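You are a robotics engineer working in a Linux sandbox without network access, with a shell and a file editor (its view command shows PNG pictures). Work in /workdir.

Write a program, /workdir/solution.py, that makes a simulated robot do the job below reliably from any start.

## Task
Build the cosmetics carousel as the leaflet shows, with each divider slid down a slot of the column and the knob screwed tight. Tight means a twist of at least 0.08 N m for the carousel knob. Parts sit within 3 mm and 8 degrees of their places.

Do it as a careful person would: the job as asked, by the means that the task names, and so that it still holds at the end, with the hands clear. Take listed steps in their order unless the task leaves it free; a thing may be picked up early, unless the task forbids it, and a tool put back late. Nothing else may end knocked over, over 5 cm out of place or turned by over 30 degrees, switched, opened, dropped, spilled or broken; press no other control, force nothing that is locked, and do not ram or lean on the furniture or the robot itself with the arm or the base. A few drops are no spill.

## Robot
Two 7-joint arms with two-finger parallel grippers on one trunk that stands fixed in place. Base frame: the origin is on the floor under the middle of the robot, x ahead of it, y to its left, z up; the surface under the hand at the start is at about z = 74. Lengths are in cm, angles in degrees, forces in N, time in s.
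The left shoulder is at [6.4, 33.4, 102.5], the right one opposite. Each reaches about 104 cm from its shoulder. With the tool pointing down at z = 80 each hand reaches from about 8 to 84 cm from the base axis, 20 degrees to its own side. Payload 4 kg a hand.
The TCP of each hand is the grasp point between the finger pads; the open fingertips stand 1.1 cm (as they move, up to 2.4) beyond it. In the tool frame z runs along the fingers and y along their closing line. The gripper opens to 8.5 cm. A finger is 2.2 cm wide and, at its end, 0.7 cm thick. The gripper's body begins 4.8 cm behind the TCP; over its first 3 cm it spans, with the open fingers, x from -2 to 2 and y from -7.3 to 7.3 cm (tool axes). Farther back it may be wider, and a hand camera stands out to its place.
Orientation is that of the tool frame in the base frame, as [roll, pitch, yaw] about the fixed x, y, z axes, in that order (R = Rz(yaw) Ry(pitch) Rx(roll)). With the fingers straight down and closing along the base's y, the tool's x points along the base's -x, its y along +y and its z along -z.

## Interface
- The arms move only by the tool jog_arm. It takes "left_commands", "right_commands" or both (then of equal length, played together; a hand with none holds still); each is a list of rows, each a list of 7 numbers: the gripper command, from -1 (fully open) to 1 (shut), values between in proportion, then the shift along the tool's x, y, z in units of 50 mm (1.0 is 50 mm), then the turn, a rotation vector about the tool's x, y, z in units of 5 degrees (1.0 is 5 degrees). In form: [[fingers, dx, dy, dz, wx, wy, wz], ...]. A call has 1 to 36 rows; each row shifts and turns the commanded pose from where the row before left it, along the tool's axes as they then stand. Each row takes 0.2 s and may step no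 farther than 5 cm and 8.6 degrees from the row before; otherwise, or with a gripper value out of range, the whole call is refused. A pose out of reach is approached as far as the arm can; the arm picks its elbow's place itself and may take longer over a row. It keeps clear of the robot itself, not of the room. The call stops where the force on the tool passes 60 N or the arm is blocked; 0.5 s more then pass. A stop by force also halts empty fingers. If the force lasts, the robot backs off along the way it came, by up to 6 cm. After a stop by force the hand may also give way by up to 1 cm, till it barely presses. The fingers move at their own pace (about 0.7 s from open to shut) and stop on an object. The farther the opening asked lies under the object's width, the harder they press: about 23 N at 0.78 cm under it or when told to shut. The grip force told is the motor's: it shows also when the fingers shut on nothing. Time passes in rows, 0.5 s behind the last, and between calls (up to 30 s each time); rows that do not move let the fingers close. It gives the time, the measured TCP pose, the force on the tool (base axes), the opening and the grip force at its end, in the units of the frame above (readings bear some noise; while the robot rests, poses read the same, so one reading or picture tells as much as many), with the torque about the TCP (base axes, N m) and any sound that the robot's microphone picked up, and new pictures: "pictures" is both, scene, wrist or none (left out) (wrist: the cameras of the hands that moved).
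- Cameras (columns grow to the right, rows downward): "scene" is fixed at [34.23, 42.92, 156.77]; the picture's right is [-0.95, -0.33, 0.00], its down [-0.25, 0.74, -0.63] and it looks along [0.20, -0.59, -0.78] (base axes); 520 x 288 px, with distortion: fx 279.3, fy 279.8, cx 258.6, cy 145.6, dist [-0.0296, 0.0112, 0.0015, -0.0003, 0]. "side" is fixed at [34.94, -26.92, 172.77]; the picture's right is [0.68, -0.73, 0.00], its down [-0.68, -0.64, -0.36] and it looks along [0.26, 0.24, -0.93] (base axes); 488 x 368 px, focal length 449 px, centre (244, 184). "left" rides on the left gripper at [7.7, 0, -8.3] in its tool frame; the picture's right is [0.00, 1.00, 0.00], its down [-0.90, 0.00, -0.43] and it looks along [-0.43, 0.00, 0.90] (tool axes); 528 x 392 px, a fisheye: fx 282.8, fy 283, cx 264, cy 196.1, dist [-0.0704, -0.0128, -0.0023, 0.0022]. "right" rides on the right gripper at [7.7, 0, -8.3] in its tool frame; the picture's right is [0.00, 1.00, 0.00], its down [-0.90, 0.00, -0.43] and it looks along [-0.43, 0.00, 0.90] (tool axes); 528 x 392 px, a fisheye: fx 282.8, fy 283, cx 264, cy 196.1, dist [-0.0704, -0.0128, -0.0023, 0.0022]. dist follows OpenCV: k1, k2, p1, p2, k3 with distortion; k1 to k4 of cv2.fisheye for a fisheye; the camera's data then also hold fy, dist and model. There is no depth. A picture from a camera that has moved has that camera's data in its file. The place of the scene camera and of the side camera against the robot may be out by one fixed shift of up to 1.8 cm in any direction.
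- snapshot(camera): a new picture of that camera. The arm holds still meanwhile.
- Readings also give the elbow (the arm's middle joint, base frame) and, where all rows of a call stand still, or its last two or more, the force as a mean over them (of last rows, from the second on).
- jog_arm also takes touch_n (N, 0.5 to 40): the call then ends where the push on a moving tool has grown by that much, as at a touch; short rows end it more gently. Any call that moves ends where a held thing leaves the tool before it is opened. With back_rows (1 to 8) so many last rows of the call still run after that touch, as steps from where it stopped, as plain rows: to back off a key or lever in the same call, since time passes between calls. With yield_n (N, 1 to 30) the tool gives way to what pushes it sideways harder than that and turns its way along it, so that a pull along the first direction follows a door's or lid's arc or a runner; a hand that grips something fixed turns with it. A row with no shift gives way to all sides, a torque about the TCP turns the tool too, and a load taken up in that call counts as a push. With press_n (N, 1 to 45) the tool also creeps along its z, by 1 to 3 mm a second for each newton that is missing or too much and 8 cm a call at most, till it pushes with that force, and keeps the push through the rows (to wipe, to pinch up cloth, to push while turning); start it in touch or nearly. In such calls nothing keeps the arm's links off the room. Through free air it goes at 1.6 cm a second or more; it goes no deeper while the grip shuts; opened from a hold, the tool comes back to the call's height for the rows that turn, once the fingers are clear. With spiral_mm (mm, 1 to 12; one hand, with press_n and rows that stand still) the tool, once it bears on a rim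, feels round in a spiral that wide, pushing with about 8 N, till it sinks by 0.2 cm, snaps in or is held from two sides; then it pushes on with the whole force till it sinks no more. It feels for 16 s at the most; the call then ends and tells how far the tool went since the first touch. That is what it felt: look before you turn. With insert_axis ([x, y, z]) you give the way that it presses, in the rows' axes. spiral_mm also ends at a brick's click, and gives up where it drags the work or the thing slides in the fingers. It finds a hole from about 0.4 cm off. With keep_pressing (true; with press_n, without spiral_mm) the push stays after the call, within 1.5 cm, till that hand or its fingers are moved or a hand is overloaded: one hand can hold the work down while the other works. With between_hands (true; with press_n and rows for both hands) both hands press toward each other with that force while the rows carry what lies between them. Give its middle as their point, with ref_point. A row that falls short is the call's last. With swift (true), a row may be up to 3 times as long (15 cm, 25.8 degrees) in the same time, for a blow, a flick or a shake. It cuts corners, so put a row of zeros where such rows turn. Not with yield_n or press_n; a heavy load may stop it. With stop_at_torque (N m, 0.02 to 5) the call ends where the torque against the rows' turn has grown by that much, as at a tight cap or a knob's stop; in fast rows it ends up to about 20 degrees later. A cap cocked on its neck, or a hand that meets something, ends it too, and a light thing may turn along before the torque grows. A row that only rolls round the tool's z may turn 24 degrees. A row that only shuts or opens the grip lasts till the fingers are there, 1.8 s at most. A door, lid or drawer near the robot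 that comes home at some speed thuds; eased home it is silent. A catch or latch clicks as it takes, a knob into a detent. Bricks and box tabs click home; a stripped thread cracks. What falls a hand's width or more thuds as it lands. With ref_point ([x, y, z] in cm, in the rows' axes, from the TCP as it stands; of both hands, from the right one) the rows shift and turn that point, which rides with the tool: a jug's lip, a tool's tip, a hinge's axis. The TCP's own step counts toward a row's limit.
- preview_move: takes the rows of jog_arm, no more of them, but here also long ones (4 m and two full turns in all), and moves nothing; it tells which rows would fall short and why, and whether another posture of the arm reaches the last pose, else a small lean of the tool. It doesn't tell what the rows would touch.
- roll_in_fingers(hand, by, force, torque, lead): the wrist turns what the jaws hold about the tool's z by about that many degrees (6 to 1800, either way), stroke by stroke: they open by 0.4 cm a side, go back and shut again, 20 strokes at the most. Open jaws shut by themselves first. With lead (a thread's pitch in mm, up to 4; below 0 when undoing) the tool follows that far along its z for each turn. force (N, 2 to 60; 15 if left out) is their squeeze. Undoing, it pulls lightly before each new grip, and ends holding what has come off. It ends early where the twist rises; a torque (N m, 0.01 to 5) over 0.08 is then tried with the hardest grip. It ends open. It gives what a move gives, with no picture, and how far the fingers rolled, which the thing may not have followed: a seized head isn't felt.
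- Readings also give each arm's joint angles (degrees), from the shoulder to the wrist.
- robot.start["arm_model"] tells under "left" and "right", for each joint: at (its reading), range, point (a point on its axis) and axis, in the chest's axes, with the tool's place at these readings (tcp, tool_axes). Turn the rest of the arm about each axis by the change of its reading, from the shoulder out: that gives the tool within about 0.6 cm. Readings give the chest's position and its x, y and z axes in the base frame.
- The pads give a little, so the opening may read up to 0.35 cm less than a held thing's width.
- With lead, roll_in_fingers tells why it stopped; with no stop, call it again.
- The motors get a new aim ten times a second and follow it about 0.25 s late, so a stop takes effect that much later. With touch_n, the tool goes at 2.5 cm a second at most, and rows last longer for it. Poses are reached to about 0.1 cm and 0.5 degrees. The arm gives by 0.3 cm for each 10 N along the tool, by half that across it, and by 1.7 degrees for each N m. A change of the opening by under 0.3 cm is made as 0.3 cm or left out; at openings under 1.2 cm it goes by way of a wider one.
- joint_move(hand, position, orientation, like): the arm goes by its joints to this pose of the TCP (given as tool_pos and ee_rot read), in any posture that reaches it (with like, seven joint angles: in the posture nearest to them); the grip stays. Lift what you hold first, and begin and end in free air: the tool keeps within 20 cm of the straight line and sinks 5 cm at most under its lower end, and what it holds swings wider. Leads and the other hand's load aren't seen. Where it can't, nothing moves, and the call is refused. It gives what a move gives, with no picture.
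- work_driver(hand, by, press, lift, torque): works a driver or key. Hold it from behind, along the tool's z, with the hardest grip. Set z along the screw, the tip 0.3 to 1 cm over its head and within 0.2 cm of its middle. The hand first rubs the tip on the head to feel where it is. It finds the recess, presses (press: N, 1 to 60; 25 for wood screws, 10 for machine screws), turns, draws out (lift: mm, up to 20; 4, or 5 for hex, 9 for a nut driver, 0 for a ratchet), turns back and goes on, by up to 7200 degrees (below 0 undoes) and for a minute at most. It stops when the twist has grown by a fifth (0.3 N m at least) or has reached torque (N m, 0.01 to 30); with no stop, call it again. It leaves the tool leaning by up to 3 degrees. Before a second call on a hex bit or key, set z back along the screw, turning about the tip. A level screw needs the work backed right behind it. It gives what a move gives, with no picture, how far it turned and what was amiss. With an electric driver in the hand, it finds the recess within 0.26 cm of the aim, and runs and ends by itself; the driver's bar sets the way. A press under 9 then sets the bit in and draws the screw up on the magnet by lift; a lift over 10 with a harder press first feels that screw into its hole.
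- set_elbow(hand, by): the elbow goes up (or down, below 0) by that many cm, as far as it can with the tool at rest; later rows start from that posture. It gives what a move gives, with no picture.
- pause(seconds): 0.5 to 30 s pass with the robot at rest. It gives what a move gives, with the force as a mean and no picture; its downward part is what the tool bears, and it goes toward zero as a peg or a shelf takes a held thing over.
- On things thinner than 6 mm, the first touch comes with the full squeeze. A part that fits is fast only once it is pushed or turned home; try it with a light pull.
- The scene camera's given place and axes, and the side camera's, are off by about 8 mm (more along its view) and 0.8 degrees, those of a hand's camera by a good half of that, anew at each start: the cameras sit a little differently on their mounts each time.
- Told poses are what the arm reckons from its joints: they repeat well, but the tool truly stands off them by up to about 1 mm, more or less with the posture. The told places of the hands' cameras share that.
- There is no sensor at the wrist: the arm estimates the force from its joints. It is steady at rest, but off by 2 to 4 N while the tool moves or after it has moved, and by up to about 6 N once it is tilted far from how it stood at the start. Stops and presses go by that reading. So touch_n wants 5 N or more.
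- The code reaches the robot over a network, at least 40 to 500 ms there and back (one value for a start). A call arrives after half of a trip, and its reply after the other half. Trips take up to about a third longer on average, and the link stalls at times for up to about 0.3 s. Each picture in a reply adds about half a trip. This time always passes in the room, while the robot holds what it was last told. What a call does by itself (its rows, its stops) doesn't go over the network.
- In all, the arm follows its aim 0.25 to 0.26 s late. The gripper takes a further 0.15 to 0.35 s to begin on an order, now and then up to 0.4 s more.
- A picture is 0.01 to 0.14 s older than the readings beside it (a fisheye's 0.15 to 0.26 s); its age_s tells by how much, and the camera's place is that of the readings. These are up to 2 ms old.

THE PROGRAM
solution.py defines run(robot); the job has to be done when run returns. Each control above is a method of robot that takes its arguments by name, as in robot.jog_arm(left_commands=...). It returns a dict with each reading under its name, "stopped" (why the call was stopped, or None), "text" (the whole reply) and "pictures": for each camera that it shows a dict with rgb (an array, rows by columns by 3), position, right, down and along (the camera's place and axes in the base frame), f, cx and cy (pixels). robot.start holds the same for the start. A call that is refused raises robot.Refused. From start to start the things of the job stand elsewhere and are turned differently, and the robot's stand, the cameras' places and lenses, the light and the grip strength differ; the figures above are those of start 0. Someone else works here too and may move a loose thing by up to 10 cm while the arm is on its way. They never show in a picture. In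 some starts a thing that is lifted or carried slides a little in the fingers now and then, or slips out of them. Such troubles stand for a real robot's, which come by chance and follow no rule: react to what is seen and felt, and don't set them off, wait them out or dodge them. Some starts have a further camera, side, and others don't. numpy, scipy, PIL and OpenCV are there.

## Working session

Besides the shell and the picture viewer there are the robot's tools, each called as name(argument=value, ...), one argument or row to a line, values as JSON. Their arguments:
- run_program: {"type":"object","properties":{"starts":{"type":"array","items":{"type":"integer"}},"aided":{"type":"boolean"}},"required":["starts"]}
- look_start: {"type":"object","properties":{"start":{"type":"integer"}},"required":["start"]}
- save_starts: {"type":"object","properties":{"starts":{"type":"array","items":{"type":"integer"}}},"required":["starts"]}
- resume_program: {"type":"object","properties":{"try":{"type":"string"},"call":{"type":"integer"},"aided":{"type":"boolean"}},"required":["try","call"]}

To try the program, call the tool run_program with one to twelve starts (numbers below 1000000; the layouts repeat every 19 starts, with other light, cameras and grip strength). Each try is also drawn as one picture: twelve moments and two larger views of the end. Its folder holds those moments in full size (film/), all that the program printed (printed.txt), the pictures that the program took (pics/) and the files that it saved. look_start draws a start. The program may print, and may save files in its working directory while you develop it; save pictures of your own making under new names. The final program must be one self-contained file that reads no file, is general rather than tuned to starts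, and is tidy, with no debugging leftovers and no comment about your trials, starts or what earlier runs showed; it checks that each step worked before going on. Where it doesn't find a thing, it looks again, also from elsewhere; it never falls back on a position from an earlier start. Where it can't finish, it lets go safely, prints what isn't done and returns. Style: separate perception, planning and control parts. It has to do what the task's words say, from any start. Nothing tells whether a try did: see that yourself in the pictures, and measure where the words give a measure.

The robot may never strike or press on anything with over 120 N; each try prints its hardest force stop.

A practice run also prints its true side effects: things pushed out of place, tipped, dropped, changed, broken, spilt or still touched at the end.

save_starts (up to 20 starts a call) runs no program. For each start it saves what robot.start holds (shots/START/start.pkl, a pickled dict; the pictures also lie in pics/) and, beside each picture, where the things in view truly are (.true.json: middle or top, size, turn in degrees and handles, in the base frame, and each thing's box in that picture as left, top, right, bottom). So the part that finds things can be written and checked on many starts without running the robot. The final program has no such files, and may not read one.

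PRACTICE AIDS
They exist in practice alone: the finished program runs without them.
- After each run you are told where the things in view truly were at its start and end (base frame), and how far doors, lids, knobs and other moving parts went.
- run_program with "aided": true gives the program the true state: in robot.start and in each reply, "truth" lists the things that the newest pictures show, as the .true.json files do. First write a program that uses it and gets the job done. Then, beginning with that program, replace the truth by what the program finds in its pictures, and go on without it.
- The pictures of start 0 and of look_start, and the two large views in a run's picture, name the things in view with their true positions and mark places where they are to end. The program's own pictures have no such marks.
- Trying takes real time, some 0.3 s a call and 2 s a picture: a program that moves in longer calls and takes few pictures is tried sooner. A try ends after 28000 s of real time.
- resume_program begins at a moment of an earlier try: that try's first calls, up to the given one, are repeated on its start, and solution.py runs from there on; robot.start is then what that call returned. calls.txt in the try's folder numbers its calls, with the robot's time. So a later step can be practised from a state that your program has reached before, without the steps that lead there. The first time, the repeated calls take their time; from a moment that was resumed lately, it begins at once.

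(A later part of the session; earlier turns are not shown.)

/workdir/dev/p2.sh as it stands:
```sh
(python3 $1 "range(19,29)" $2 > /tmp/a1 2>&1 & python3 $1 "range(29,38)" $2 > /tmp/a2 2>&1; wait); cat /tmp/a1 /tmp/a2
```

```bash
cd /workdir; sed -n 110,330p src/32_plan.py
```

```text
        spots = grid(np.arange(front - 18, front - 3, 1.5), spread(42, 1.5), [scene.table])
        costs = 0.1 * np.linalg.norm(spots[:, :2] - wish, axis=1)
        for thing in scene.others(name):
            gaps = thing.distance(spots + min(thing.position[2] - scene.table, 3) * UP)
            costs += np.maximum(radius - 5 * (thing.shape is BOARD) - gaps, 0) ** 2 / 8
        for offset in (np.zeros(3), *(0.5 * radius * SPINS[::4, :3, 0])):
            costs += 1 - scene.bare(spots + offset)
        return spots[costs.argmin()]

    def free_places(self, thing, height):
        """Poses of any heading over the free table: midway for the foot, else to either side."""
        if thing.shape is FOOT:
            spots = [self.free_spot(thing.name, (46, 0), 15)]
        else:
            radius = thing.shape.half[0] + 10
            spots = [self.free_spot(thing.name, (54, y), radius) for y in (-24, 24)]
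        return np.concatenate([pose(spot + height * UP) @ SPINS for spot in spots])

    def standing(self, thing):
        """The goal of setting a part upright on the free table."""
        places = self.free_places(thing, thing.shape.half[2])
        return Goal(places, detour(places, thing.position), 4.0, False)

    def lying(self, thing):
        """The goal of laying a part on the free table, otherwise than it lies and so that it can be
        stood up next; a divider, so that it can go from there into a free slot."""
        tipped = [pose(rotation=turn(sign * LYING[thing.shape])) for sign in (1, -1)]
        spots = self.free_places(thing, np.abs(tipped[0][2, :3]) @ thing.shape.half)
        places, costs = np.concatenate([spots @ tip for tip in tipped]), []
        flips, leans = [np.eye(4)] + [FLIP] * (thing.shape is not KNOB), ((0, 55), (180, -36))
        slots = self.scene.seats(thing.name) if thing.shape is DIVIDER else []
        for place in places:
            least = WORST / 2
            for flip, (back, lean), arm in itertools.product(flips, leans, self.arms):
                top = (thing.shape.half[2] + 0.8) * (place @ flip)[:3, 2]
                tool = pose(place[:3, 3] + top, facing(bearing_of(-top) + back, lean))
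                tool = at_height(tool, self.scene.table + 2.7)
                cost = self.effort(arm, tool, 6)
                if len(slots):
                    cost += self.effort(arm, slots @ inverse(place @ flip) @ tool, 9).min()
                if cost < least and self.room(tool, 5, ignore=[thing.name]) > 0:
                    least = cost
            costs.append(least + WORST * agrees(place, thing.pose, 4, 1, 20))
        return Goal(places, np.array(costs) + detour(places, thing.position), 4.0, False)

    def aside(self, thing):
        """The goal of setting a part on the free table, tilted as it is."""
        tilt = pose(rotation=thing.pose[:3, :3])
        places = self.free_places(thing, -apply(tilt, thing.shape.skin)[:, 2].min()) @ tilt
        return Goal(places, detour(places, thing.position), 4.0, False)

    def seated(self, thing):
        """The goal of setting a part in its seat, from over the rod's tip or the column's top."""
        shape, height = PARTS[thing.name]
        entry = PARTS["column"][1] + COLUMN.half[2] if shape is DIVIDER else 2 * FOOT.half[2]
        return Goal(self.scene.seats(thing.name), 0.0, entry - height + shape.half[2], True)

    # -------------------------------------------------------------------------------------- grips

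    def grasps(self, thing):
        """Yields the pinches of a thing, each with a pose of the thing and tool poses that make it.
        These are drawn back as far as the finger tips need to clear what the thing lies on."""
        for place, pinch in itertools.product(equivalents(thing), PINCHES[thing.shape]):
            closing, anchor = rotate(place, pinch.axis), apply(place, np.array(pinch.anchor, float))
            if abs(closing[2]) > 0.8:
                continue
            down = unit(closing[2] * closing - UP)
            tools = (pose(anchor, np.column_stack([np.cross(closing, down), closing, down]))
                     @ LEANS @ pose((PAD_HALF - finger_tip(pinch.width)) * UP))
            backs = np.arange(0, 2, 0.02)[:, None] * -down
            tips = apply(tools, tip_corners(pinch.width, opening_for(pinch)))[:, :, None] + backs
            gaps = self.scene.distance(tips.reshape(-1, 3), [thing.name], 0.1)
            heights = tips[..., 2] - anchor[2] + pinch.anchor[2]
            clear = np.all((gaps.reshape(heights.shape) > 0.05) & (heights > pinch.floor), axis=1)
            tools = shifted(tools, backs[clear.argmax(1)])
            yield pinch, place, tools[clear.any(1) & bites(thing, tools, pinch.width)]

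    def ends(self, arm, hold, pinch, goal):
        """The tool poses that put a held thing at a goal's places, and their costs."""
        drop = pinch.drop if goal.final else 0.15
        tools = raised(goal.places @ inverse(hold), drop)
        return tools, self.effort(arm, tools, goal.rise) + goal.costs + drop

    def best_end(self, name, pinch, tools, costs, leeway=0.1):
        """Index and cost of the cheapest end pose at which the hand has room to let go."""
        for index in np.argsort(costs)[:12]:
            gaps = (self.room(tools[index], width, ignore=[name])
                    for width in (pinch.width, opening_for(pinch)))
            if costs[index] < np.inf and all(gap > -leeway for gap in gaps):
                return index, costs[index]
        return None, np.inf

    def crowding(self, name, tool, pinch):
        """A cost for the lack of room round a grasp; infinite where the hand would touch."""
        opening = opening_for(pinch)
        if self.room(tool, opening) < -0.03 or self.room(tool, pinch.width, ignore=[name]) < -0.1:
            return np.inf
        least = min(self.room(raised(tool, rise), opening) for rise in (0.6, 2.5, 5))
        return 6 * max(0.6 - least, 0) if least > 0 else np.inf

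    def transfer(self, thing, grasps, goal, limit, earlier):
        """The best of the grasps by which a thing can also be set at the goal, or None if all cost
        more than the limit. An earlier plan is kept unless another is clearly better."""
        options = []
        for (pinch, place, tools), arm in itertools.product(grasps, self.arms):
            costs = 0.5 * self.effort(arm, tools, 6) + 0.005 * level_gap(arm.pose, place)
            if earlier and arm is earlier.arm:
                costs -= alike(tools, earlier.tool)
            for tool, cost in zip(tools[costs < limit], costs[costs < limit]):
                plan = Plan(arm, tool, inverse(tool) @ place, pinch, goal)
                askew = thing.shape is KNOB and angle_between(-plan.hold[:3, 2], UP) > 3
                if not (goal.final and (askew or pinch.drop is None)):
                    cost += blindness(plan) if goal.final and thing.shape is DIVIDER else 0
                    ends = self.ends(arm, plan.hold, pinch, goal)
                    options.append((cost + ends[1].min(), cost, plan, ends))
        best, least = None, limit
        for bound, cost, plan, ends in sorted(options, key=lambda option: option[0]):
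            if bound >= least:
                break
            cost += self.crowding(thing.name, plan.tool, plan.pinch)
            if cost < least:
                cost += self.best_end(thing.name, plan.pinch, *ends)[1]
            if cost < least:
                best, least = plan, cost
        return best

    def next_move(self, name, earlier=None, regrips=0):
        """Plans a part's way to its seat; if no grip serves well for that, to a better rest. The
        more often the part was set down already, the more awkward a grip is accepted."""
        thing = self.scene.things[name]
        rests = [self.standing] + [self.lying] * (thing.shape in LYING)
        if name in DIVIDERS and regrips % 3 < 2:
            rests.reverse()
        goals = [self.seated] * (name != "foot") + rests
        goals, grasps = [functools.lru_cache(goal) for goal in goals], list(self.grasps(thing))
        usual = 6 + 3 * regrips + 5 * (name in DIVIDERS)
        for limit, goal in itertools.product((usual, usual + 5, WORST), goals):
            plan = self.transfer(thing, grasps, goal(thing), limit, earlier)
            if plan:
                return plan
        aside = self.aside(thing)
        if any(level_gap(place, thing.pose) < 8 for place in aside.places):
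            return None
        return self.transfer(thing, grasps, aside, WORST, earlier)

    def pulls(self, thing):
        """The level shifts along which a part is free to slide, first those into the open."""
        distance = functools.partial(self.scene.distance, ignore=[thing.name])
        skin = thing.skin() + 0.3 * UP
        around = thing.position + grid(spread(9, 1.5), spread(9, 1.5), [0.3, 2, 4, 7])
        shifts = [shift for length in (4, 8) for shift in length * SPINS[::2, :3, 0]
                  if all(distance(skin + share * shift).min() > -0.1 for share in (0.3, 0.6, 1))]
        return sorted(shifts, key=lambda shift: np.mean(distance(around + shift) < 0.2))

    def tips_behind(self, thing, shift):
        """Places for the finger tips from which to push a part along a shift, the lowest first."""
        way, skin = unit(shift), thing.skin()
        ahead = skin[np.abs((skin - thing.position) @ np.cross(way, UP)) < 1.2]
        x, y, _ = thing.position + (((ahead - thing.position) @ way).min() - 1.6) * way
        return grid([x], [y], np.arange(self.scene.table + 0.25, ahead[:, 2].max() - 0.1, 0.3))

    def tips_on_top(self, thing):
        """Places for the finger tips at which to bear on a part, the most central first."""
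        skin, offsets = thing.skin(), 0.3 * thing.shape.radius * grid((0, -1, 1), (0, -1, 1), [0])
        spots = thing.position + offsets[np.argsort(np.linalg.norm(offsets, axis=1))]
        unders = [skin[np.linalg.norm((skin - spot)[:, :2], axis=1) < 0.9, 2] for spot in spots]
        return [np.r_[spot[:2], under.max()] for spot, under in zip(spots, unders) if len(under)]

    def drag(self, thing, attempt):
        """For a part that can't be gripped where it lies: an arm, the tool pose at which its shut
        fingers stand behind the part or, every other attempt, bear on it, and the level shift that
        takes the part into the open. Or None."""
        hands = [pose(rotation=facing(azimuth, lean)) @ pose(-finger_tip(0) * UP)
                 for azimuth, lean in grid(range(-90, 91, 45), (0, 25))]
        for push, shift in itertools.product((attempt % 2, 1 - attempt % 2), self.pulls(thing)):
            tips = self.tips_behind(thing, shift) if push else self.tips_on_top(thing)
            for tip, hand, arm in itertools.product(tips, hands, self.arms):
                way = np.array([pose(tip + step) @ hand for step in (0, shift / 2, shift, 4 * UP)])
                gaps = (self.room(stop, 0, ignore=[thing.name]) for stop in way)
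                if self.effort(arm, way, 4).max() < 6 and all(gap > 0.1 for gap in gaps):
                    return arm, way[0], shift
        return None

    # -------------------------------------------------------------------------------------- views

    def vantages(self, arm, tool, points):
        """Yields tool poses, level with a given one, from which the camera sees points past the
        hand and its load, the best first, each with its line of sight."""
        view = arm.camera.foresee(tool, arm.width if arm.held else arm.opening).holding(arm.held)
        shifts = grid(spread(15, 1.5), spread(15, 1.5), [0])
        seeming = (points - shifts[:, None]).reshape(-1, 3)
        seen = view.in_frame(view.project(seeming), 30) & ~view.behind_hand(seeming, 0.3)
        rays = points.mean(0) - shifts - view.eye
        tools = shifted(np.tile(tool, (len(shifts), 1, 1)), shifts)
        costs = (30 * (1 - seen.reshape(len(shifts), -1).mean(1)) + np.linalg.norm(rays, axis=1)
                 + 0.5 * np.linalg.norm(shifts, axis=1) + arm.reach.strain(tools))
        width = max(arm.width, arm.opening)
        for index in np.argsort(costs)[:200]:
            if costs[index] < np.inf and self.room(tools[index], width, arm.held) > 0.5:
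                yield tools[index], rays[index]

    def peeks(self, arm, tool, thing):
        """Two tool poses from which to look at a thing under the hand: one from the side, and one
        close over a given pose."""
        low = raised(tool, 5)
        sight = thing.position - arm.camera.foresee(low, OPEN).eye
        for high, ray in self.vantages(arm, raised(tool, 9), thinned(thing.skin(), 24)):
            if angle_between(ray, sight) > 16:
                return high, low
        return raised(tool, 8), low

    def sights(self, arm, tool, points):
        """Two vantages, level with a tool pose, that show points from different sides; the better
        one comes last."""
        vantages = self.vantages(arm, tool, points)
        best, sight = next(vantages, (tool, UP))
        seconds = (other for other, ray in vantages if angle_between(ray, sight) > 22)
        return [*itertools.islice(seconds, 1), best]

    def overlook(self, point):
        """An empty arm and a tool pose that show the table round a point from above, or None."""
```

```bash
cd /workdir; sed -n 330,460p src/50_job.py
```

```text
            self.check_dividers(views)

    def check_dividers(self, views):
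        """When the last divider is in: has one that was knocked askew meanwhile set anew."""
        if len(self.scene.built_dividers()) == len(DIVIDERS) - 1 and self.reseats < len(DIVIDERS):
            name = self.scene.find_askew(views)
            if name:
                print(f"The {name} stands askew and is set anew.")
                self.reseats += 1

    # ---------------------------------------------------------------------------------- the whole

    def is_seated(self, name):
        """Whether a part was seen in its seat; the foot's is on the free table."""
        ready = {"foot": self.records[name].regrips > 0, "knob": self.tight}.get(name, True)
        return ready and self.scene.seat_of(name) is not None

    def advance(self, name):
        """Takes the next step with a part."""
        arm = next((arm for arm in self.arms if arm.held), None)
        if arm is None and name not in self.scene.things:
            self.hunt(name)
        elif arm is None:
            self.fetch(name)
        elif arm.plan.goal.final:
            self.insert(arm)
        else:
            self.set_down(arm, arm.plan.goal)

    def regain(self, trouble):
        """After a trouble: notes what has left the hands, and lifts the hands clear."""
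        for arm in self.arms:
            emptied = arm.held and not arm.grips()
            if emptied:
                self.records[arm.held.name].last_seen, arm.held = arm.load.position, None
            if arm.held and isinstance(trouble, BadGrip):
                arm.plan = arm.plan._replace(goal=self.planner.aside(arm.load))
            if not arm.held and arm.opening == 0:
                arm.grip(opening_for(arm.plan.pinch))
            arm.move(self.planner.way_out(arm, 4 if emptied else 0), step=1.5)
        if isinstance(trouble, OutOfReach):
            self.unwind(trouble.arm)

    def missing(self):
        return [name for name in PARTS if name not in self.scene.built]

    def next_part(self):
        """The next part in the leaflet's order. A divider that is stuck waits for the others,
        unless it lies in their way at the carousel."""
        def waits(name):
            record, thing = self.records[name], self.scene.things.get(name)
            place = thing.position if thing else record.last_seen
            return 0 if place is not None and self.scene.by_carousel(place, 11) else record.stuck

        missing = self.missing()
        return min((name for name in missing if PARTS[name] == PARTS[missing[0]]), key=waits)

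    def build(self):
        """Works on the parts until all are built in."""
        while self.missing():
            name = self.next_part()
            record = self.records[name]
            try:
                self.advance(name)
            except Trouble as trouble:
                print(f"Trouble with the {name}: {trouble}.")
                record.troubles += 1
                with contextlib.suppress(Trouble):
                    self.regain(trouble)
                if record.troubles > PATIENCE:
                    raise
            if self.is_seated(name):
                self.scene.things[name].pose = self.scene.seat_of(name)
                self.scene.built.append(name)
            elif record.regrips > PATIENCE:
                raise Trouble(f"no grip was found that seats the {name}")

    def let_go(self, arm):
        """Puts the held part on the free table or, failing that, on whatever is under it."""
        with contextlib.suppress(Trouble):
            self.set_down(arm, self.planner.aside(arm.load))
        if arm.held:
            arm.lower(at_height(arm.pose, self.scene.table + 2))
            arm.held = None
            arm.grip(opening_for(arm.plan.pinch))
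            arm.move(self.planner.way_out(arm, 5), step=2)

    def finish(self):
        """Puts down whatever is still held, and takes the hands clear."""
        for arm in self.arms:
            with contextlib.suppress(Trouble):
                if arm.held:
                    self.let_go(arm)
                self.park(arm)


def run(robot):
    builder = Builder(robot)
    try:
        builder.survey()
        builder.build()
    except Trouble as trouble:
        print(f"Not done: {', '.join(builder.missing())} ({trouble}).")
    else:
        print("The carousel is built and its knob is tight.")
    finally:
        builder.finish()
```

```bash
cd /workdir; cat src/*.py > solution.py; cp -r src cache/src_028; python3 -c "import solution; print('ok')"; timeout 400 sh dev/p2.sh dev/p1.py 2>&1 | grep -c "NO"; tail -3 /tmp/a1 /tmp/a2; pgrep -a python
```

```text
ok
0
```

```bash
cd /workdir; tail -n 4 /tmp/a1; tail -n 4 /tmp/a2; wc -l /tmp/a1 /tmp/a2; free -m
```

```text
6 4 colL -20/0>0/0 knoR 0/0>45/0
7 5 colL -32/-36>-135/55@41,-23 colL -45/0>-90/0 knoR 60/-12>15/-12@40,-23 knoR 15/0>45/0
8 4 colL -40/0>0/0 knoR 0/0>45/0
9 6 colL -27/0>-90/0 knoL -90/63>60/-27@50,-23 knoR -120/-45>105/45@52,22 knoL -15/0>-45/0
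15 5 colL 32/0>-90/0 knoR 60/-25>15/-25@40,-23 knoR 16/0>45/0
16 4 colL 53/0>0/0 knoR 0/24>60/24@51,23 knoL -17/0>-45/0
17 5 colL 42/24>-90/24 knoR 0/0>45/0
18 5 colL -29/12>0/12 knoR 75/0>45/0
  10 /tmp/a1
   9 /tmp/a2
  19 total
               total        used        free      shared  buff/cache   available
Mem:            3984         353        3227          13         636        3631
Swap:              0           0           0
```

run_program(
  starts=[131,132,133,134,135,136,137,138,139,140],
  aided=false,
)

```text
start 131: the program ran to its end; ended at 675 s after 266 calls; force stops 0; side effects: none; picture: runs/028_start131/film.png
truly, at the start (base frame, cm): thrust bearing middle [64.5, 39.5, 75.9], turned 90.0 degrees; large carousel dish middle [68.6, 26.4, 76.0], turned 88.0 degrees; slotted column middle [84.2, 39.1, 78.5], turned -48.0 degrees; pink divider middle [54.6, -10.0, 79.3], turned -180.0 degrees; pink divider middle [54.6, -16.0, 79.3], turned -180.0 degrees; pink divider middle [54.6, -22.0, 79.3], turned -180.0 degrees; pink divider middle [54.6, -28.0, 79.3], turned -180.0 degrees; small carousel dish middle [66.3, -11.6, 75.6], turned 1.0 degrees; carousel washer middle [66.5, -22.5, 75.9], turned 90.0 degrees; carousel knob middle [65.1, -41.0, 75.5], turned -123.0 degrees; carousel foot middle [59.0, 5.0, 81.9], turned 90.0 degrees; carousel parts board middle [61.5, 5.0, 75.3], turned -90.0 degrees; blue t-shirt middle [58.3, -55.5, 77.2], its own corners (two of the hem, then the upper outer ends) [[50.4, -56.0, 74.1], [57.6, -55.2, 74.1], [63.3, -65.4, 74.1], [52.8, -47.9, 74.1]], the middle of its top edge [66.7, -57.8, 74.5], 21% lying open; carousel leaflet middle [88.5, 4.2, 87.3], turned -90.0 degrees
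truly, at the end (base frame, cm): thrust bearing middle [39.1, 0.0, 76.0], turned 163.0 degrees; large carousel dish middle [39.1, 0.0, 77.6], turned 40.0 degrees; slotted column middle [39.0, 0.0, 81.4], turned 176.0 degrees; pink divider middle [39.4, 4.3, 81.3], turned 85.0 degrees; pink divider middle [38.5, -4.4, 81.3], turned -98.0 degrees; pink divider middle [34.7, 0.4, 81.3], turned 172.0 degrees; pink divider middle [43.4, -0.4, 81.3], turned -6.0 degrees; small carousel dish middle [39.1, -0.1, 86.6], turned 26.0 degrees; carousel washer middle [39.0, -0.1, 86.5], turned 121.0 degrees; carousel knob middle [39.0, -0.1, 88.3], turned -100.0 degrees; blue t-shirt middle [58.3, -55.5, 77.2], its own corners (two of the hem, then the upper outer ends) [[50.4, -56.0, 74.1], [57.6, -55.2, 74.1], [63.3, -65.4, 74.1], [52.8, -47.9, 74.1]], the middle of its top edge [66.7, -57.8, 74.5], 21% lying open
The carousel is built and its knob is tight.

start 132: the program ran to its end; ended at 678 s after 265 calls; force stops 0; side effects: none; picture: runs/028_start132/film.png
truly, at the start (base frame, cm): thrust bearing middle [69.5, 44.5, 75.9], turned 90.0 degrees; large carousel dish middle [65.5, 30.5, 76.0], turned 90.0 degrees; slotted column middle [78.6, 30.2, 79.4], turned 151.0 degrees; pink divider middle [59.6, -5.0, 79.3], turned 180.0 degrees; pink divider middle [59.6, -11.0, 79.3], turned 180.0 degrees; pink divider middle [59.6, -17.0, 79.3], turned 180.0 degrees; pink divider middle [59.6, -23.0, 79.3], turned 180.0 degrees; small carousel dish middle [82.4, -19.7, 75.4], turned -160.0 degrees; carousel washer middle [71.5, -17.5, 75.9], turned 90.0 degrees; carousel knob middle [60.5, -1.2, 76.4], turned 127.0 degrees; carousel foot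 middle [64.0, 10.0, 81.9], turned 90.0 degrees; carousel parts board middle [66.5, 10.0, 75.3], turned -90.0 degrees; blue t-shirt middle [63.3, -50.6, 77.2], its own corners (two of the hem, then the upper outer ends) [[55.4, -51.0, 74.1], [62.6, -50.2, 74.1], [68.2, -60.4, 74.1], [57.8, -42.9, 74.1]], the middle of its top edge [71.7, -52.9, 74.5], 21% lying open
truly, at the end (base frame, cm): thrust bearing middle [42.6, 0.0, 76.0], turned 17.0 degrees; large carousel dish middle [42.7, 0.0, 77.6], turned 47.0 degrees; slotted column middle [42.6, 0.0, 81.4], turned -179.0 degrees; pink divider middle [42.6, -4.5, 81.3], turned -91.0 degrees; pink divider middle [42.7, 4.3, 81.3], turned 88.0 degrees; pink divider middle [38.3, 0.0, 81.3], turned 179.0 degrees; pink divider middle [47.0, 0.0, 81.3], turned 0.0 degrees; small carousel dish middle [42.7, -0.1, 86.6], turned -109.0 degrees; carousel washer middle [42.7, 0.0, 86.5], turned 115.0 degrees; carousel knob middle [42.6, 0.0, 88.3], turned 96.0 degrees; blue t-shirt middle [63.3, -50.6, 77.2], its own corners (two of the hem, then the upper outer ends) [[55.4, -51.0, 74.1], [62.6, -50.2, 74.1], [68.2, -60.4, 74.1], [57.8, -42.9, 74.1]], the middle of its top edge [71.7, -52.9, 74.5], 21% lying open
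The carousel is built and its knob is tight.

start 133: the program ran to its end; ended at 754 s after 314 calls; force stops 0; side effects: none; picture: runs/028_start133/film.png
truly, at the start (base frame, cm): thrust bearing middle [64.5, 24.5, 75.9], turned 90.0 degrees; large carousel dish middle [60.5, 10.5, 76.0], turned 90.0 degrees; slotted column middle [41.8, -4.6, 75.8], turned 22.0 degrees; pink divider middle [54.6, -25.0, 79.3], turned -180.0 degrees; pink divider middle [54.6, -31.0, 79.3], turned -180.0 degrees; pink divider middle [54.6, -37.0, 79.3], turned -180.0 degrees; pink divider middle [54.6, -43.0, 79.3], turned -180.0 degrees; small carousel dish middle [67.5, -27.5, 75.6], turned 90.0 degrees; carousel washer middle [66.5, -37.5, 75.9], turned 90.0 degrees; carousel knob middle [72.0, -18.0, 76.4], turned 110.0 degrees; blue t-shirt middle [58.3, -70.5, 77.2], its own corners (two of the hem, then the upper outer ends) [[50.4, -71.0, 74.1], [57.6, -70.2, 74.1], [63.3, -80.4, 74.1], [52.8, -62.9, 74.1]], the middle of its top edge [66.7, -72.8, 74.5], 21% lying open; carousel foot middle [59.0, -10.0, 81.9], turned 90.0 degrees; carousel parts board middle [61.5, -10.0, 75.3], turned -90.0 degrees
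truly, at the end (base frame, cm): thrust bearing middle [36.0, 10.5, 76.0], turned 73.0 degrees; large carousel dish middle [35.9, 10.5, 77.6], turned 57.0 degrees; slotted column middle [35.9, 10.6, 81.4], turned -97.0 degrees; pink divider middle [35.2, 6.2, 81.3], turned -99.0 degrees; pink divider middle [31.6, 11.2, 81.3], turned 171.0 degrees; pink divider middle [40.3, 9.9, 81.3], turned -8.0 degrees; pink divider middle [36.5, 14.9, 81.3], turned 81.0 degrees; small carousel dish middle [36.0, 10.5, 86.6], turned 125.0 degrees; carousel washer middle [35.9, 10.5, 86.5], turned 144.0 degrees; carousel knob middle [36.0, 10.5, 88.3], turned 119.0 degrees; blue t-shirt middle [58.3, -70.5, 77.2], its own corners (two of the hem, then the upper outer ends) [[50.4, -71.0, 74.1], [57.6, -70.2, 74.1], [63.3, -80.4, 74.1], [52.8, -62.9, 74.1]], the middle of its top edge [66.7, -72.8, 74.5], 21% lying open
Trouble with the bearing: the bearing slipped out of the fingers.
Trouble with the column: the column slipped out of the fingers.
Trouble with the small dish: the small dish slipped out of the fingers.
The carousel is built and its knob is tight.

start 134: the program ran to its end; ended at 672 s after 284 calls; force stops 0; side effects: none; picture: runs/028_start134/film.png
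truly, at the start (base frame, cm): thrust bearing middle [69.5, 39.5, 75.9], turned 90.0 degrees; large carousel dish middle [65.5, 25.5, 76.0], turned 90.0 degrees; slotted column middle [62.5, 37.0, 79.4], turned -2.0 degrees; pink divider middle [59.6, -10.0, 79.3], turned -180.0 degrees; pink divider middle [59.6, -16.0, 79.3], turned -180.0 degrees; pink divider middle [59.6, -22.0, 79.3], turned -180.0 degrees; pink divider middle [59.6, -28.0, 79.3], turned -180.0 degrees; small carousel dish middle [72.5, -12.5, 75.6], turned 90.0 degrees; carousel washer middle [71.5, -22.5, 75.9], turned 90.0 degrees; carousel knob middle [48.0, -36.9, 75.5], turned 111.0 degrees; carousel foot middle [64.0, 5.0, 81.9], turned 90.0 degrees; carousel parts board middle [66.5, 5.0, 75.3], turned -90.0 degrees
truly, at the end (base frame, cm): thrust bearing middle [44.1, -0.3, 76.0], turned 56.0 degrees; large carousel dish middle [44.0, -0.3, 77.6], turned 63.0 degrees; slotted column middle [44.1, -0.2, 81.4], turned 1.0 degrees; pink divider middle [44.1, -4.6, 81.3], turned -91.0 degrees; pink divider middle [39.7, -0.4, 81.3], turned -178.0 degrees; pink divider middle [44.0, 4.1, 81.3], turned 91.0 degrees; pink divider middle [48.4, -0.1, 81.3], turned 3.0 degrees; small carousel dish middle [44.1, -0.3, 86.6], turned 132.0 degrees; carousel washer middle [44.1, -0.3, 86.5], turned 144.0 degrees; carousel knob middle [44.1, -0.3, 88.3], turned 162.0 degrees; blue t-shirt middle [63.3, -55.5, 77.2], its own corners (two of the hem, then the upper outer ends) [[55.4, -56.0, 74.1], [62.6, -55.2, 74.1], [68.3, -65.4, 74.1], [57.8, -47.9, 74.1]], the middle of its top edge [71.7, -57.8, 74.5], 21% lying open
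The divider 1 stands askew and is set anew.
The carousel is built and its knob is tight.

start 135: the program ran to its end; ended at 717 s after 291 calls; force stops 0; side effects: none; picture: runs/028_start135/film.png
truly, at the start (base frame, cm): thrust bearing middle [69.5, 34.5, 75.9], turned 90.0 degrees; large carousel dish middle [65.5, 20.5, 76.0], turned 90.0 degrees; slotted column middle [77.4, 28.0, 79.4], turned 161.0 degrees; pink divider middle [59.6, -15.0, 79.3], turned -180.0 degrees; pink divider middle [59.6, -21.0, 79.3], turned -180.0 degrees; pink divider middle [59.6, -27.0, 79.3], turned -180.0 degrees; pink divider middle [59.6, -33.0, 79.3], turned -180.0 degrees; small carousel dish middle [72.5, -17.5, 75.6], turned 90.0 degrees; carousel washer middle [71.5, -27.5, 75.9], turned 90.0 degrees; carousel knob middle [55.9, -42.9, 75.5], turned 175.0 degrees; carousel foot middle [64.0, 0.0, 81.9], turned 90.0 degrees; carousel parts board middle [66.5, 0.0, 75.3], turned -90.0 degrees
truly, at the end (base frame, cm): thrust bearing middle [44.1, 0.0, 76.0], turned 14.0 degrees; large carousel dish middle [44.0, 0.0, 77.6], turned 64.0 degrees; slotted column middle [44.1, 0.1, 81.4], turned 175.0 degrees; pink divider middle [44.5, 4.5, 81.3], turned 85.0 degrees; pink divider middle [43.9, -4.3, 81.3], turned -92.0 degrees; pink divider middle [39.7, 0.2, 81.3], turned 180.0 degrees; pink divider middle [48.5, -0.2, 81.3], turned -5.0 degrees; small carousel dish middle [44.1, 0.0, 86.6], turned 122.0 degrees; carousel washer middle [44.1, 0.0, 86.5], turned 135.0 degrees; carousel knob middle [44.1, 0.1, 88.3], turned 172.0 degrees; blue t-shirt middle [63.3, -60.5, 77.2], its own corners (two of the hem, then the upper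 outer ends) [[55.4, -61.0, 74.1], [62.6, -60.2, 74.1], [68.3, -70.4, 74.1], [57.8, -52.9, 74.1]], the middle of its top edge [71.7, -62.8, 74.5], 21% lying open
Trouble with the bearing: the bearing slipped out of the fingers.
The carousel is built and its knob is tight.

start 136: the program ran to its end; ended at 771 s after 300 calls; force stops 0; side effects: none; picture: runs/028_start136/film.png
truly, at the start (base frame, cm): thrust bearing middle [64.5, 34.5, 75.9], turned 90.0 degrees; large carousel dish middle [60.5, 20.5, 76.0], turned 90.0 degrees; slotted column middle [72.4, 29.1, 79.4], turned -15.0 degrees; pink divider middle [54.6, -15.0, 79.3], turned -180.0 degrees; pink divider middle [54.6, -21.0, 79.3], turned -180.0 degrees; pink divider middle [54.6, -27.0, 79.3], turned -180.0 degrees; pink divider middle [54.6, -33.0, 79.3], turned -180.0 degrees; small carousel dish middle [71.2, -15.3, 75.6], turned 74.0 degrees; carousel washer middle [66.5, -27.5, 75.9], turned 90.0 degrees; carousel knob middle [77.6, -26.9, 75.5], turned -119.0 degrees; carousel foot middle [59.0, 0.0, 81.9], turned 90.0 degrees; carousel parts board middle [61.5, 0.0, 75.3], turned -90.0 degrees
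truly, at the end (base frame, cm): thrust bearing middle [39.2, 0.1, 76.0], turned -4.0 degrees; large carousel dish middle [39.2, 0.1, 77.6], turned 60.0 degrees; slotted column middle [39.2, 0.1, 81.4], turned -91.0 degrees; pink divider middle [39.2, 4.5, 81.3], turned 89.0 degrees; pink divider middle [39.1, -4.3, 81.3], turned -90.0 degrees; pink divider middle [34.8, 0.1, 81.3], turned -179.0 degrees; pink divider middle [43.6, 0.1, 81.3], turned 0.0 degrees; small carousel dish middle [39.3, 0.0, 86.6], turned 115.0 degrees; carousel washer middle [39.2, 0.0, 86.5], turned 132.0 degrees; carousel knob middle [39.2, 0.0, 88.3], turned -28.0 degrees; blue t-shirt middle [58.3, -60.5, 77.2], its own corners (two of the hem, then the upper outer ends) [[50.4, -61.0, 74.1], [57.6, -60.2, 74.1], [63.3, -70.4, 74.1], [52.8, -52.9, 74.1]], the middle of its top edge [66.7, -62.8, 74.5], 21% lying open
Trouble with the divider 3: the divider 3 slipped out of the fingers.
The carousel is built and its knob is tight.

start 137: the program ran to its end; ended at 625 s after 261 calls; force stops 0; side effects: none; picture: runs/028_start137/film.png
truly, at the start (base frame, cm): thrust bearing middle [64.5, 39.5, 75.9], turned 90.0 degrees; large carousel dish middle [55.6, 23.9, 76.0], turned -89.0 degrees; slotted column middle [49.5, 40.6, 79.4], turned 146.0 degrees; pink divider middle [54.6, -10.0, 79.3], turned -180.0 degrees; pink divider middle [54.6, -16.0, 79.3], turned -180.0 degrees; pink divider middle [54.6, -22.0, 79.3], turned -180.0 degrees; pink divider middle [54.6, -28.0, 79.3], turned -180.0 degrees; small carousel dish middle [71.5, -11.2, 75.6], turned 168.0 degrees; carousel washer middle [66.5, -22.5, 75.9], turned 90.0 degrees; carousel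 knob middle [48.7, -3.7, 76.4], turned 154.0 degrees; carousel foot middle [59.0, 5.0, 81.9], turned 90.0 degrees; carousel parts board middle [61.5, 5.0, 75.3], turned -90.0 degrees; blue t-shirt middle [58.3, -55.5, 77.2], its own corners (two of the hem, then the upper outer ends) [[50.4, -56.0, 74.1], [57.6, -55.2, 74.1], [63.3, -65.4, 74.1], [52.8, -47.9, 74.1]], the middle of its top edge [66.7, -57.8, 74.5], 21% lying open
truly, at the end (base frame, cm): thrust bearing middle [37.6, 7.4, 76.0], turned 77.0 degrees; large carousel dish middle [37.5, 7.4, 77.6], turned -123.0 degrees; slotted column middle [37.5, 7.4, 81.4], turned 178.0 degrees; pink divider middle [33.2, 7.6, 81.3], turned 177.0 degrees; pink divider middle [37.3, 3.0, 81.3], turned -92.0 degrees; pink divider middle [41.8, 7.3, 81.3], turned -2.0 degrees; pink divider middle [37.6, 11.8, 81.3], turned 90.0 degrees; small carousel dish middle [37.6, 7.4, 86.6], turned -140.0 degrees; carousel washer middle [37.6, 7.4, 86.5], turned 131.0 degrees; carousel knob middle [37.5, 7.4, 88.3], turned 163.0 degrees; blue t-shirt middle [58.3, -55.5, 77.2], its own corners (two of the hem, then the upper outer ends) [[50.4, -56.0, 74.1], [57.6, -55.2, 74.1], [63.3, -65.4, 74.1], [52.8, -47.9, 74.1]], the middle of its top edge [66.7, -57.8, 74.5], 21% lying open
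The carousel is built and its knob is tight.

start 138: the program ran to its end; ended at 762 s after 338 calls; force stops 0; side effects: none; picture: runs/028_start138/film.png
truly, at the start (base frame, cm): thrust bearing middle [64.5, 34.5, 75.9], turned 90.0 degrees; large carousel dish middle [48.2, 43.4, 75.7], turned 116.0 degrees; slotted column middle [73.0, 24.7, 79.4], turned 36.0 degrees; pink divider middle [54.6, -15.0, 79.3], turned -180.0 degrees; pink divider middle [54.6, -21.0, 79.3], turned -180.0 degrees; pink divider middle [54.6, -27.0, 79.3], turned -180.0 degrees; pink divider middle [54.6, -33.0, 79.3], turned -180.0 degrees; small carousel dish middle [72.6, -38.8, 75.6], turned -1.0 degrees; carousel washer middle [66.5, -27.5, 75.9], turned 90.0 degrees; carousel knob middle [40.5, -33.5, 75.4], turned 32.0 degrees; carousel foot middle [59.0, 0.0, 81.9], turned 90.0 degrees; carousel parts board middle [61.5, 0.0, 75.3], turned -90.0 degrees; blue t-shirt middle [58.3, -60.5, 77.2], its own corners (two of the hem, then the upper outer ends) [[50.4, -61.0, 74.1], [57.6, -60.2, 74.1], [63.3, -70.4, 74.1], [52.8, -52.9, 74.1]], the middle of its top edge [66.7, -62.8, 74.5], 21% lying open
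truly, at the end (base frame, cm): thrust bearing middle [39.2, 0.0, 76.0], turned -170.0 degrees; large carousel dish middle [39.1, -0.1, 77.6], turned -11.0 degrees; slotted column middle [39.1, 0.0, 81.4], turned -97.0 degrees; pink divider middle [39.6, 4.3, 81.3], turned 83.0 degrees; pink divider middle [38.7, -4.3, 81.3], turned -95.0 degrees; pink divider middle [34.7, 0.4, 81.3], turned 175.0 degrees; pink divider middle [43.3, -0.5, 81.3], turned -8.0 degrees; small carousel dish middle [39.1, -0.1, 86.6], turned 46.0 degrees; carousel washer middle [39.0, 0.0, 86.5], turned 122.0 degrees; carousel knob middle [39.1, 0.0, 88.3], turned -141.0 degrees; blue t-shirt middle [58.3, -60.5, 77.2], its own corners (two of the hem, then the upper outer ends) [[50.4, -61.0, 74.1], [57.6, -60.2, 74.1], [63.3, -70.4, 74.1], [52.8, -52.9, 74.1]], the middle of its top edge [66.7, -62.8, 74.5], 21% lying open
Trouble with the foot: the foot slipped out of the fingers.
Trouble with the bearing: the bearing slipped out of the fingers.
Trouble with the divider 2: the divider 2 slipped out of the fingers.
The carousel is built and its knob is tight.

start 139: the program ran to its end; ended at 654 s after 279 calls; force stops 0; side effects: none; picture: runs/028_start139/film.png
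truly, at the start (base frame, cm): thrust bearing middle [74.5, 34.5, 75.9], turned 90.0 degrees; large carousel dish middle [60.6, 19.3, 76.0], turned 109.0 degrees; slotted column middle [54.9, 37.6, 78.5], turned -20.0 degrees; pink divider middle [64.6, -15.0, 79.3], turned -180.0 degrees; pink divider middle [64.6, -21.0, 79.3], turned -180.0 degrees; pink divider middle [64.6, -27.0, 79.3], turned -180.0 degrees; pink divider middle [64.6, -33.0, 79.3], turned -180.0 degrees; small carousel dish middle [77.5, -17.5, 75.6], turned 90.0 degrees; carousel washer middle [76.5, -27.5, 75.9], turned 90.0 degrees; carousel knob middle [61.5, -38.6, 76.4], turned -67.0 degrees; carousel foot middle [69.0, 0.0, 81.9], turned 90.0 degrees; carousel parts board middle [71.5, 0.0, 75.3], turned -90.0 degrees
truly, at the end (base frame, cm): thrust bearing middle [46.1, 0.2, 76.0], turned 21.0 degrees; large carousel dish middle [46.1, 0.1, 77.6], turned 89.0 degrees; slotted column middle [46.1, 0.1, 81.4], turned -2.0 degrees; pink divider middle [41.7, 0.2, 81.3], turned 180.0 degrees; pink divider middle [45.9, -4.3, 81.3], turned -92.0 degrees; pink divider middle [46.3, 4.5, 81.3], turned 87.0 degrees; pink divider middle [50.5, 0.0, 81.3], turned -2.0 degrees; small carousel dish middle [46.1, 0.2, 86.6], turned 121.0 degrees; carousel washer middle [46.2, 0.2, 86.5], turned 134.0 degrees; carousel knob middle [46.1, 0.2, 88.3], turned 7.0 degrees; blue t-shirt middle [68.3, -60.5, 77.2], its own corners (two of the hem, then the upper outer ends) [[60.4, -61.0, 74.1], [67.6, -60.2, 74.1], [73.3, -70.4, 74.1], [62.8, -52.9, 74.1]], the middle of its top edge [76.7, -62.8, 74.5], 21% lying open
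Trouble with the column: the column slipped out of the fingers.
The carousel is built and its knob is tight.

start 140: the program ran to its end; ended at 707 s after 298 calls; force stops 0; side effects: none; picture: runs/028_start140/film.png
truly, at the start (base frame, cm): thrust bearing middle [64.5, 34.5, 75.9], turned 90.0 degrees; large carousel dish middle [53.9, 19.1, 76.0], turned -70.0 degrees; slotted column middle [41.6, 42.2, 75.8], turned 148.0 degrees; pink divider middle [54.6, -15.0, 79.3], turned -180.0 degrees; pink divider middle [54.6, -21.0, 79.3], turned -180.0 degrees; pink divider middle [54.6, -27.0, 79.3], turned -180.0 degrees; pink divider middle [54.6, -33.0, 79.3], turned -180.0 degrees; small carousel dish middle [65.9, -17.2, 75.6], turned -168.0 degrees; carousel washer middle [66.5, -27.5, 75.9], turned 90.0 degrees; carousel knob middle [52.7, -45.6, 75.5], turned -27.0 degrees; carousel foot middle [59.0, 0.0, 81.9], turned 90.0 degrees; carousel parts board middle [61.5, 0.0, 75.3], turned -90.0 degrees
truly, at the end (base frame, cm): large carousel dish middle [39.0, -0.2, 77.6], turned -105.0 degrees; slotted column middle [39.0, -0.1, 81.4], turned -92.0 degrees; pink divider middle [39.2, 4.3, 81.3], turned 88.0 degrees; pink divider middle [39.0, -4.5, 81.3], turned -90.0 degrees; pink divider middle [34.6, -0.1, 81.3], turned -179.0 degrees; pink divider middle [43.4, -0.3, 81.3], turned -2.0 degrees; small carousel dish middle [39.1, -0.1, 86.6], turned -141.0 degrees; carousel washer middle [39.1, -0.1, 86.5], turned 132.0 degrees; carousel knob middle [39.0, -0.1, 88.3], turned -78.0 degrees; blue t-shirt middle [58.3, -60.5, 77.2], its own corners (two of the hem, then the upper outer ends) [[50.4, -61.0,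 74.1], [57.6, -60.2, 74.1], [63.3, -70.4, 74.1], [52.8, -52.9, 74.1]], the middle of its top edge [66.7, -62.8, 74.5], 21% lying open
The carousel is built and its knob is tight.
```

```bash
cd /workdir; cat dev/ends.py; ls runs/028_start140; grep -n "def screw" -A32 src/40_control.py; grep -h roll_in runs/028_start140/calls.txt | cut -c1-400
```

```text
import sys,glob
from PIL import Image,ImageDraw
R=sorted(glob.glob(f'/workdir/runs/{sys.argv[1]}_*')); W=Image.new('RGB',(1440,300*((len(R)+2)//3)))
for i,r in enumerate(R):
    im=Image.open(r+'/film.png').convert('RGB').crop((0,600,640,1000)).resize((480,300),Image.LANCZOS); ImageDraw.Draw(im).text((4,4),r.split('/')[-1],fill='yellow'); W.paste(im,(480*(i%3),300*(i//3)))
W.save('/workdir/v/ends.png')
calls.txt
film
film.png
pics
printed.txt
solution.py
162:    def screw(self):
163-        """Turns the nut between the jaws down its thread, and lets go. Returns whether it came
164-        tight; a rise of the twist well before the thread's end counts only if it comes again."""
165-        start, travel, rises = self.pose, 0.0, 0
166-        for _ in range(5):
167-            rises = rises + 1 if self.roll(900, TIGHT) else 0
168-            travel += THREAD_PITCH * self.link.readings["fingers rolled"] / 360
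169-            tight = rises > (travel < 0.85 * THREAD_LENGTH)
170-            if tight:
171-                break
172-        self.grip(opening_for(self.plan.pinch))
173-        self.turn_back(start)
174-        return tight
175-
176-    def unscrew(self):
177-        """Undoes the nut between the jaws until they hold it free of its thread."""
178-        start = self.pose
179-        for _ in range(5):
180-            self.roll(-900, 3 * TIGHT)
181-            if self.grips():
182-                self.turn_back(start)
183-                return
184-        raise Trouble("the knob doesn't come off its thread")
185-
186-    def raise_elbow(self):
187-        with contextlib.suppress(Trouble):
188-            self.link.call("set_elbow", hand=self.side, by=15)
189-
190-    def wound_up(self):
191-        """Whether the joints have strayed far from the posture that the plans reckon with."""
192-        joints = self.reading("joint angles")
193-        return joints[1] < 0 or max(abs(joints[2]), abs(joints[4])) > 110
194-
287 576.2 s roll_in_fingers
288 637.7 s roll_in_fingers
289 691.5 s roll_in_fingers
```

View /workdir/runs/028_start140/film.png

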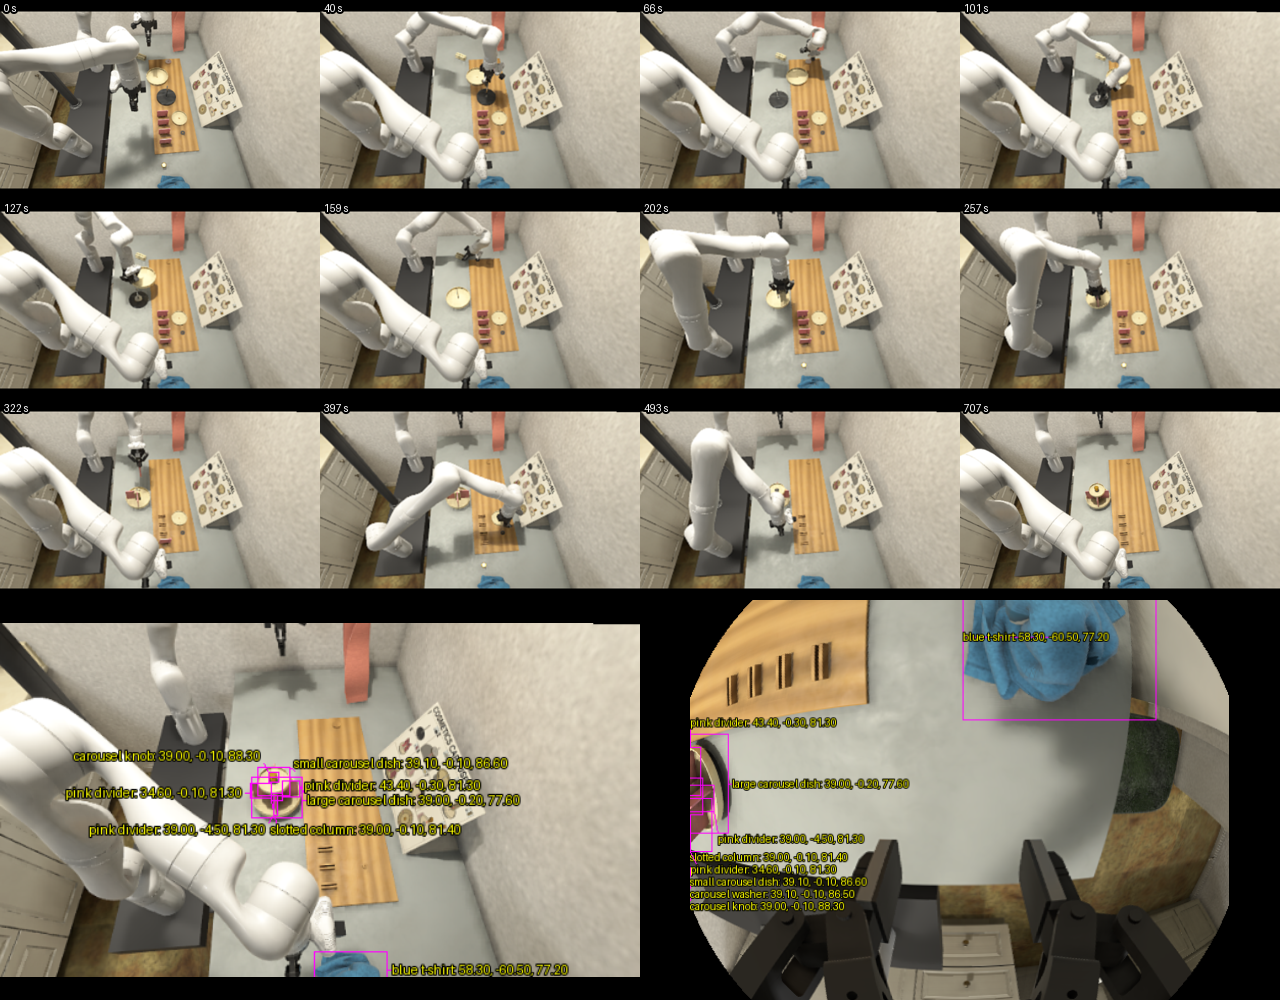

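```bash
cd /workdir; python3 dev/ends.py 028; python3 - <<'E'
import numpy as np
D={131:((39.0,0.0,176),[(39.4,4.3,85),(38.5,-4.4,-98),(34.7,.4,172),(43.4,-.4,-6)]),
132:((42.6,0,-179),[(42.6,-4.5,-91),(42.7,4.3,88),(38.3,0,179),(47,0,0)]),
133:((35.9,10.6,-97),[(35.2,6.2,-99),(31.6,11.2,171),(40.3,9.9,-8),(36.5,14.9,81)]),
134:((44.1,-.2,1),[(44.1,-4.6,-91),(39.7,-.4,-178),(44,4.1,91),(48.4,-.1,3)]),
135:((44.1,.1,175),[(44.5,4.5,85),(43.9,-4.3,-92),(39.7,.2,180),(48.5,-.2,-5)]),
136:((39.2,.1,-91),[(39.2,4.5,89),(39.1,-4.3,-90),(34.8,.1,-179),(43.6,.1,0)]),
137:((37.5,7.4,178),[(33.2,7.6,177),(37.3,3,-92),(41.8,7.3,-2),(37.6,11.8,90)]),
138:((39.1,0,-97),[(39.6,4.3,83),(38.7,-4.3,-95),(34.7,.4,175),(43.3,-.5,-8)]),
139:((46.1,.1,-2),[(41.7,.2,180),(45.9,-4.3,-92),(46.3,4.5,87),(50.5,0,-2)]),
140:((39,-.1,-92),[(39.2,4.3,88),(39,-4.5,-90),(34.6,-.1,-179),(43.4,-.3,-2)])}
for s,((x,y,a),L) in D.items():
    out=[]
    for u,v,b in L:
        da=(b-a+45)%90-45; t=np.radians(b-da)
        out.append('%.1fmm/%d'%(10*np.hypot(u-x-4.4*np.cos(t),v-y-4.4*np.sin(t)),da))
    print(s,out)
E
for r in runs/028_*; do echo $r $(grep -c roll_in $r/calls.txt); done; grep -n "def find_askew" -A30 src/26_scene.py; grep -n "^TIGHT" src/*.py; grep -n "def roll" -A16 src/40_control.py
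```

```text
131 ['1.3mm/-1', '1.9mm/-4', '1.3mm/-4', '0.9mm/-2']
132 ['1.3mm/-2', '2.0mm/-3', '1.3mm/-2', '0.8mm/-1']
133 ['1.7mm/-2', '0.9mm/-2', '1.7mm/-1', '0.9mm/-2']
134 ['0.8mm/-2', '1.2mm/1', '1.0mm/0', '1.0mm/2']
135 ['0.2mm/0', '1.8mm/3', '2.8mm/5', '0.9mm/0']
136 ['0.8mm/0', '0.2mm/1', '0.8mm/2', '0.8mm/1']
137 ['1.1mm/-1', '0.5mm/0', '1.1mm/0', '0.5mm/2']
138 ['0.8mm/0', '1.5mm/2', '1.4mm/2', '1.7mm/-1']
139 ['0.5mm/2', '0.5mm/0', '0.5mm/-1', '0.5mm/0']
140 ['0.5mm/0', '1.5mm/2', '1.5mm/3', '0.5mm/0']
runs/028_start131 3
runs/028_start132 3
runs/028_start133 3
runs/028_start134 3
runs/028_start135 3
runs/028_start136 3
runs/028_start137 3
runs/028_start138 3
runs/028_start139 3
runs/028_start140 3
249:    def find_askew(self, views):
250-        """Looks for a built-in divider that stands askew to the column. The worst one counts as
251-        loose again, and its name is returned."""
252-        def swing(divider):
253-            return abs(wrap(bearing_of(divider.pose[:3, 0]) - bearing_of(seen.pose[:3, 0]), 90))
254-
255-        column, others = self.things["column"], self.others("column")
256-        seen, sureness = fit(scan(column, views, TURN_DOUBT, others)[0], views, SEAT_DOUBT, others)
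257-        fits = [self.fit_swing(divider, views) for divider in self.built_dividers()]
258-        clear = [divider for divider, support in fits if min(support, sureness) > 1.5 * LIKELY]
259-        worst = max(clear, key=swing, default=None)
260-        if worst is None or swing(worst) < MOST_SWING:
261-            return None
262-        column.pose, self.things[worst.name] = upright_at(column.position, seen.pose), worst
263-        self.built.remove(worst.name)
264-        return worst.name
265-
266-    def find_carousel(self, views):
267-        """Finds the carousel anew. Returns whether it was seen."""
268-        if not self.find_rod(views):
269-            if not self.find_body(views):
270-                return False
271-            self.find_rod(views)
272-        self.find_turn(views)
273-        return True
274-
275-
276-def explained(thing, view, others):
277-    """How many separate spots of edge, beside its own colour, a thing explains in a view, less
278-    those that it lacks. Spots count the more, the rarer their direction is."""
279-    points, tangents = thing.visible_edges(view, others)
src/40_control.py:7:TIGHT = 0.15  # N m, well over the 0.08 that count as tight
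151:    def roll(self, angle, torque):
152-        """Turns what the jaws hold along a thread. Returns whether the twist rose to the torque."""
153-        stopped = self.link.call("roll_in_fingers", hand=self.side, by=angle, force=15,
154-                                 torque=torque, lead=float(np.copysign(THREAD_PITCH, angle)))
155-        return "torque" in (stopped or "")
156-
157-    def turn_back(self, tool):
158-        """Lifts the hand off the thread, and turns it as it stood at a tool pose."""
159-        above = raised(self.pose, 1.5)
160-        self.move(above, pose(above[:3, 3], tool[:3, :3]))
161-
162-    def screw(self):
163-        """Turns the nut between the jaws down its thread, and lets go. Returns whether it came
164-        tight; a rise of the twist well before the thread's end counts only if it comes again."""
165-        start, travel, rises = self.pose, 0.0, 0
166-        for _ in range(5):
167-            rises = rises + 1 if self.roll(900, TIGHT) else 0
```

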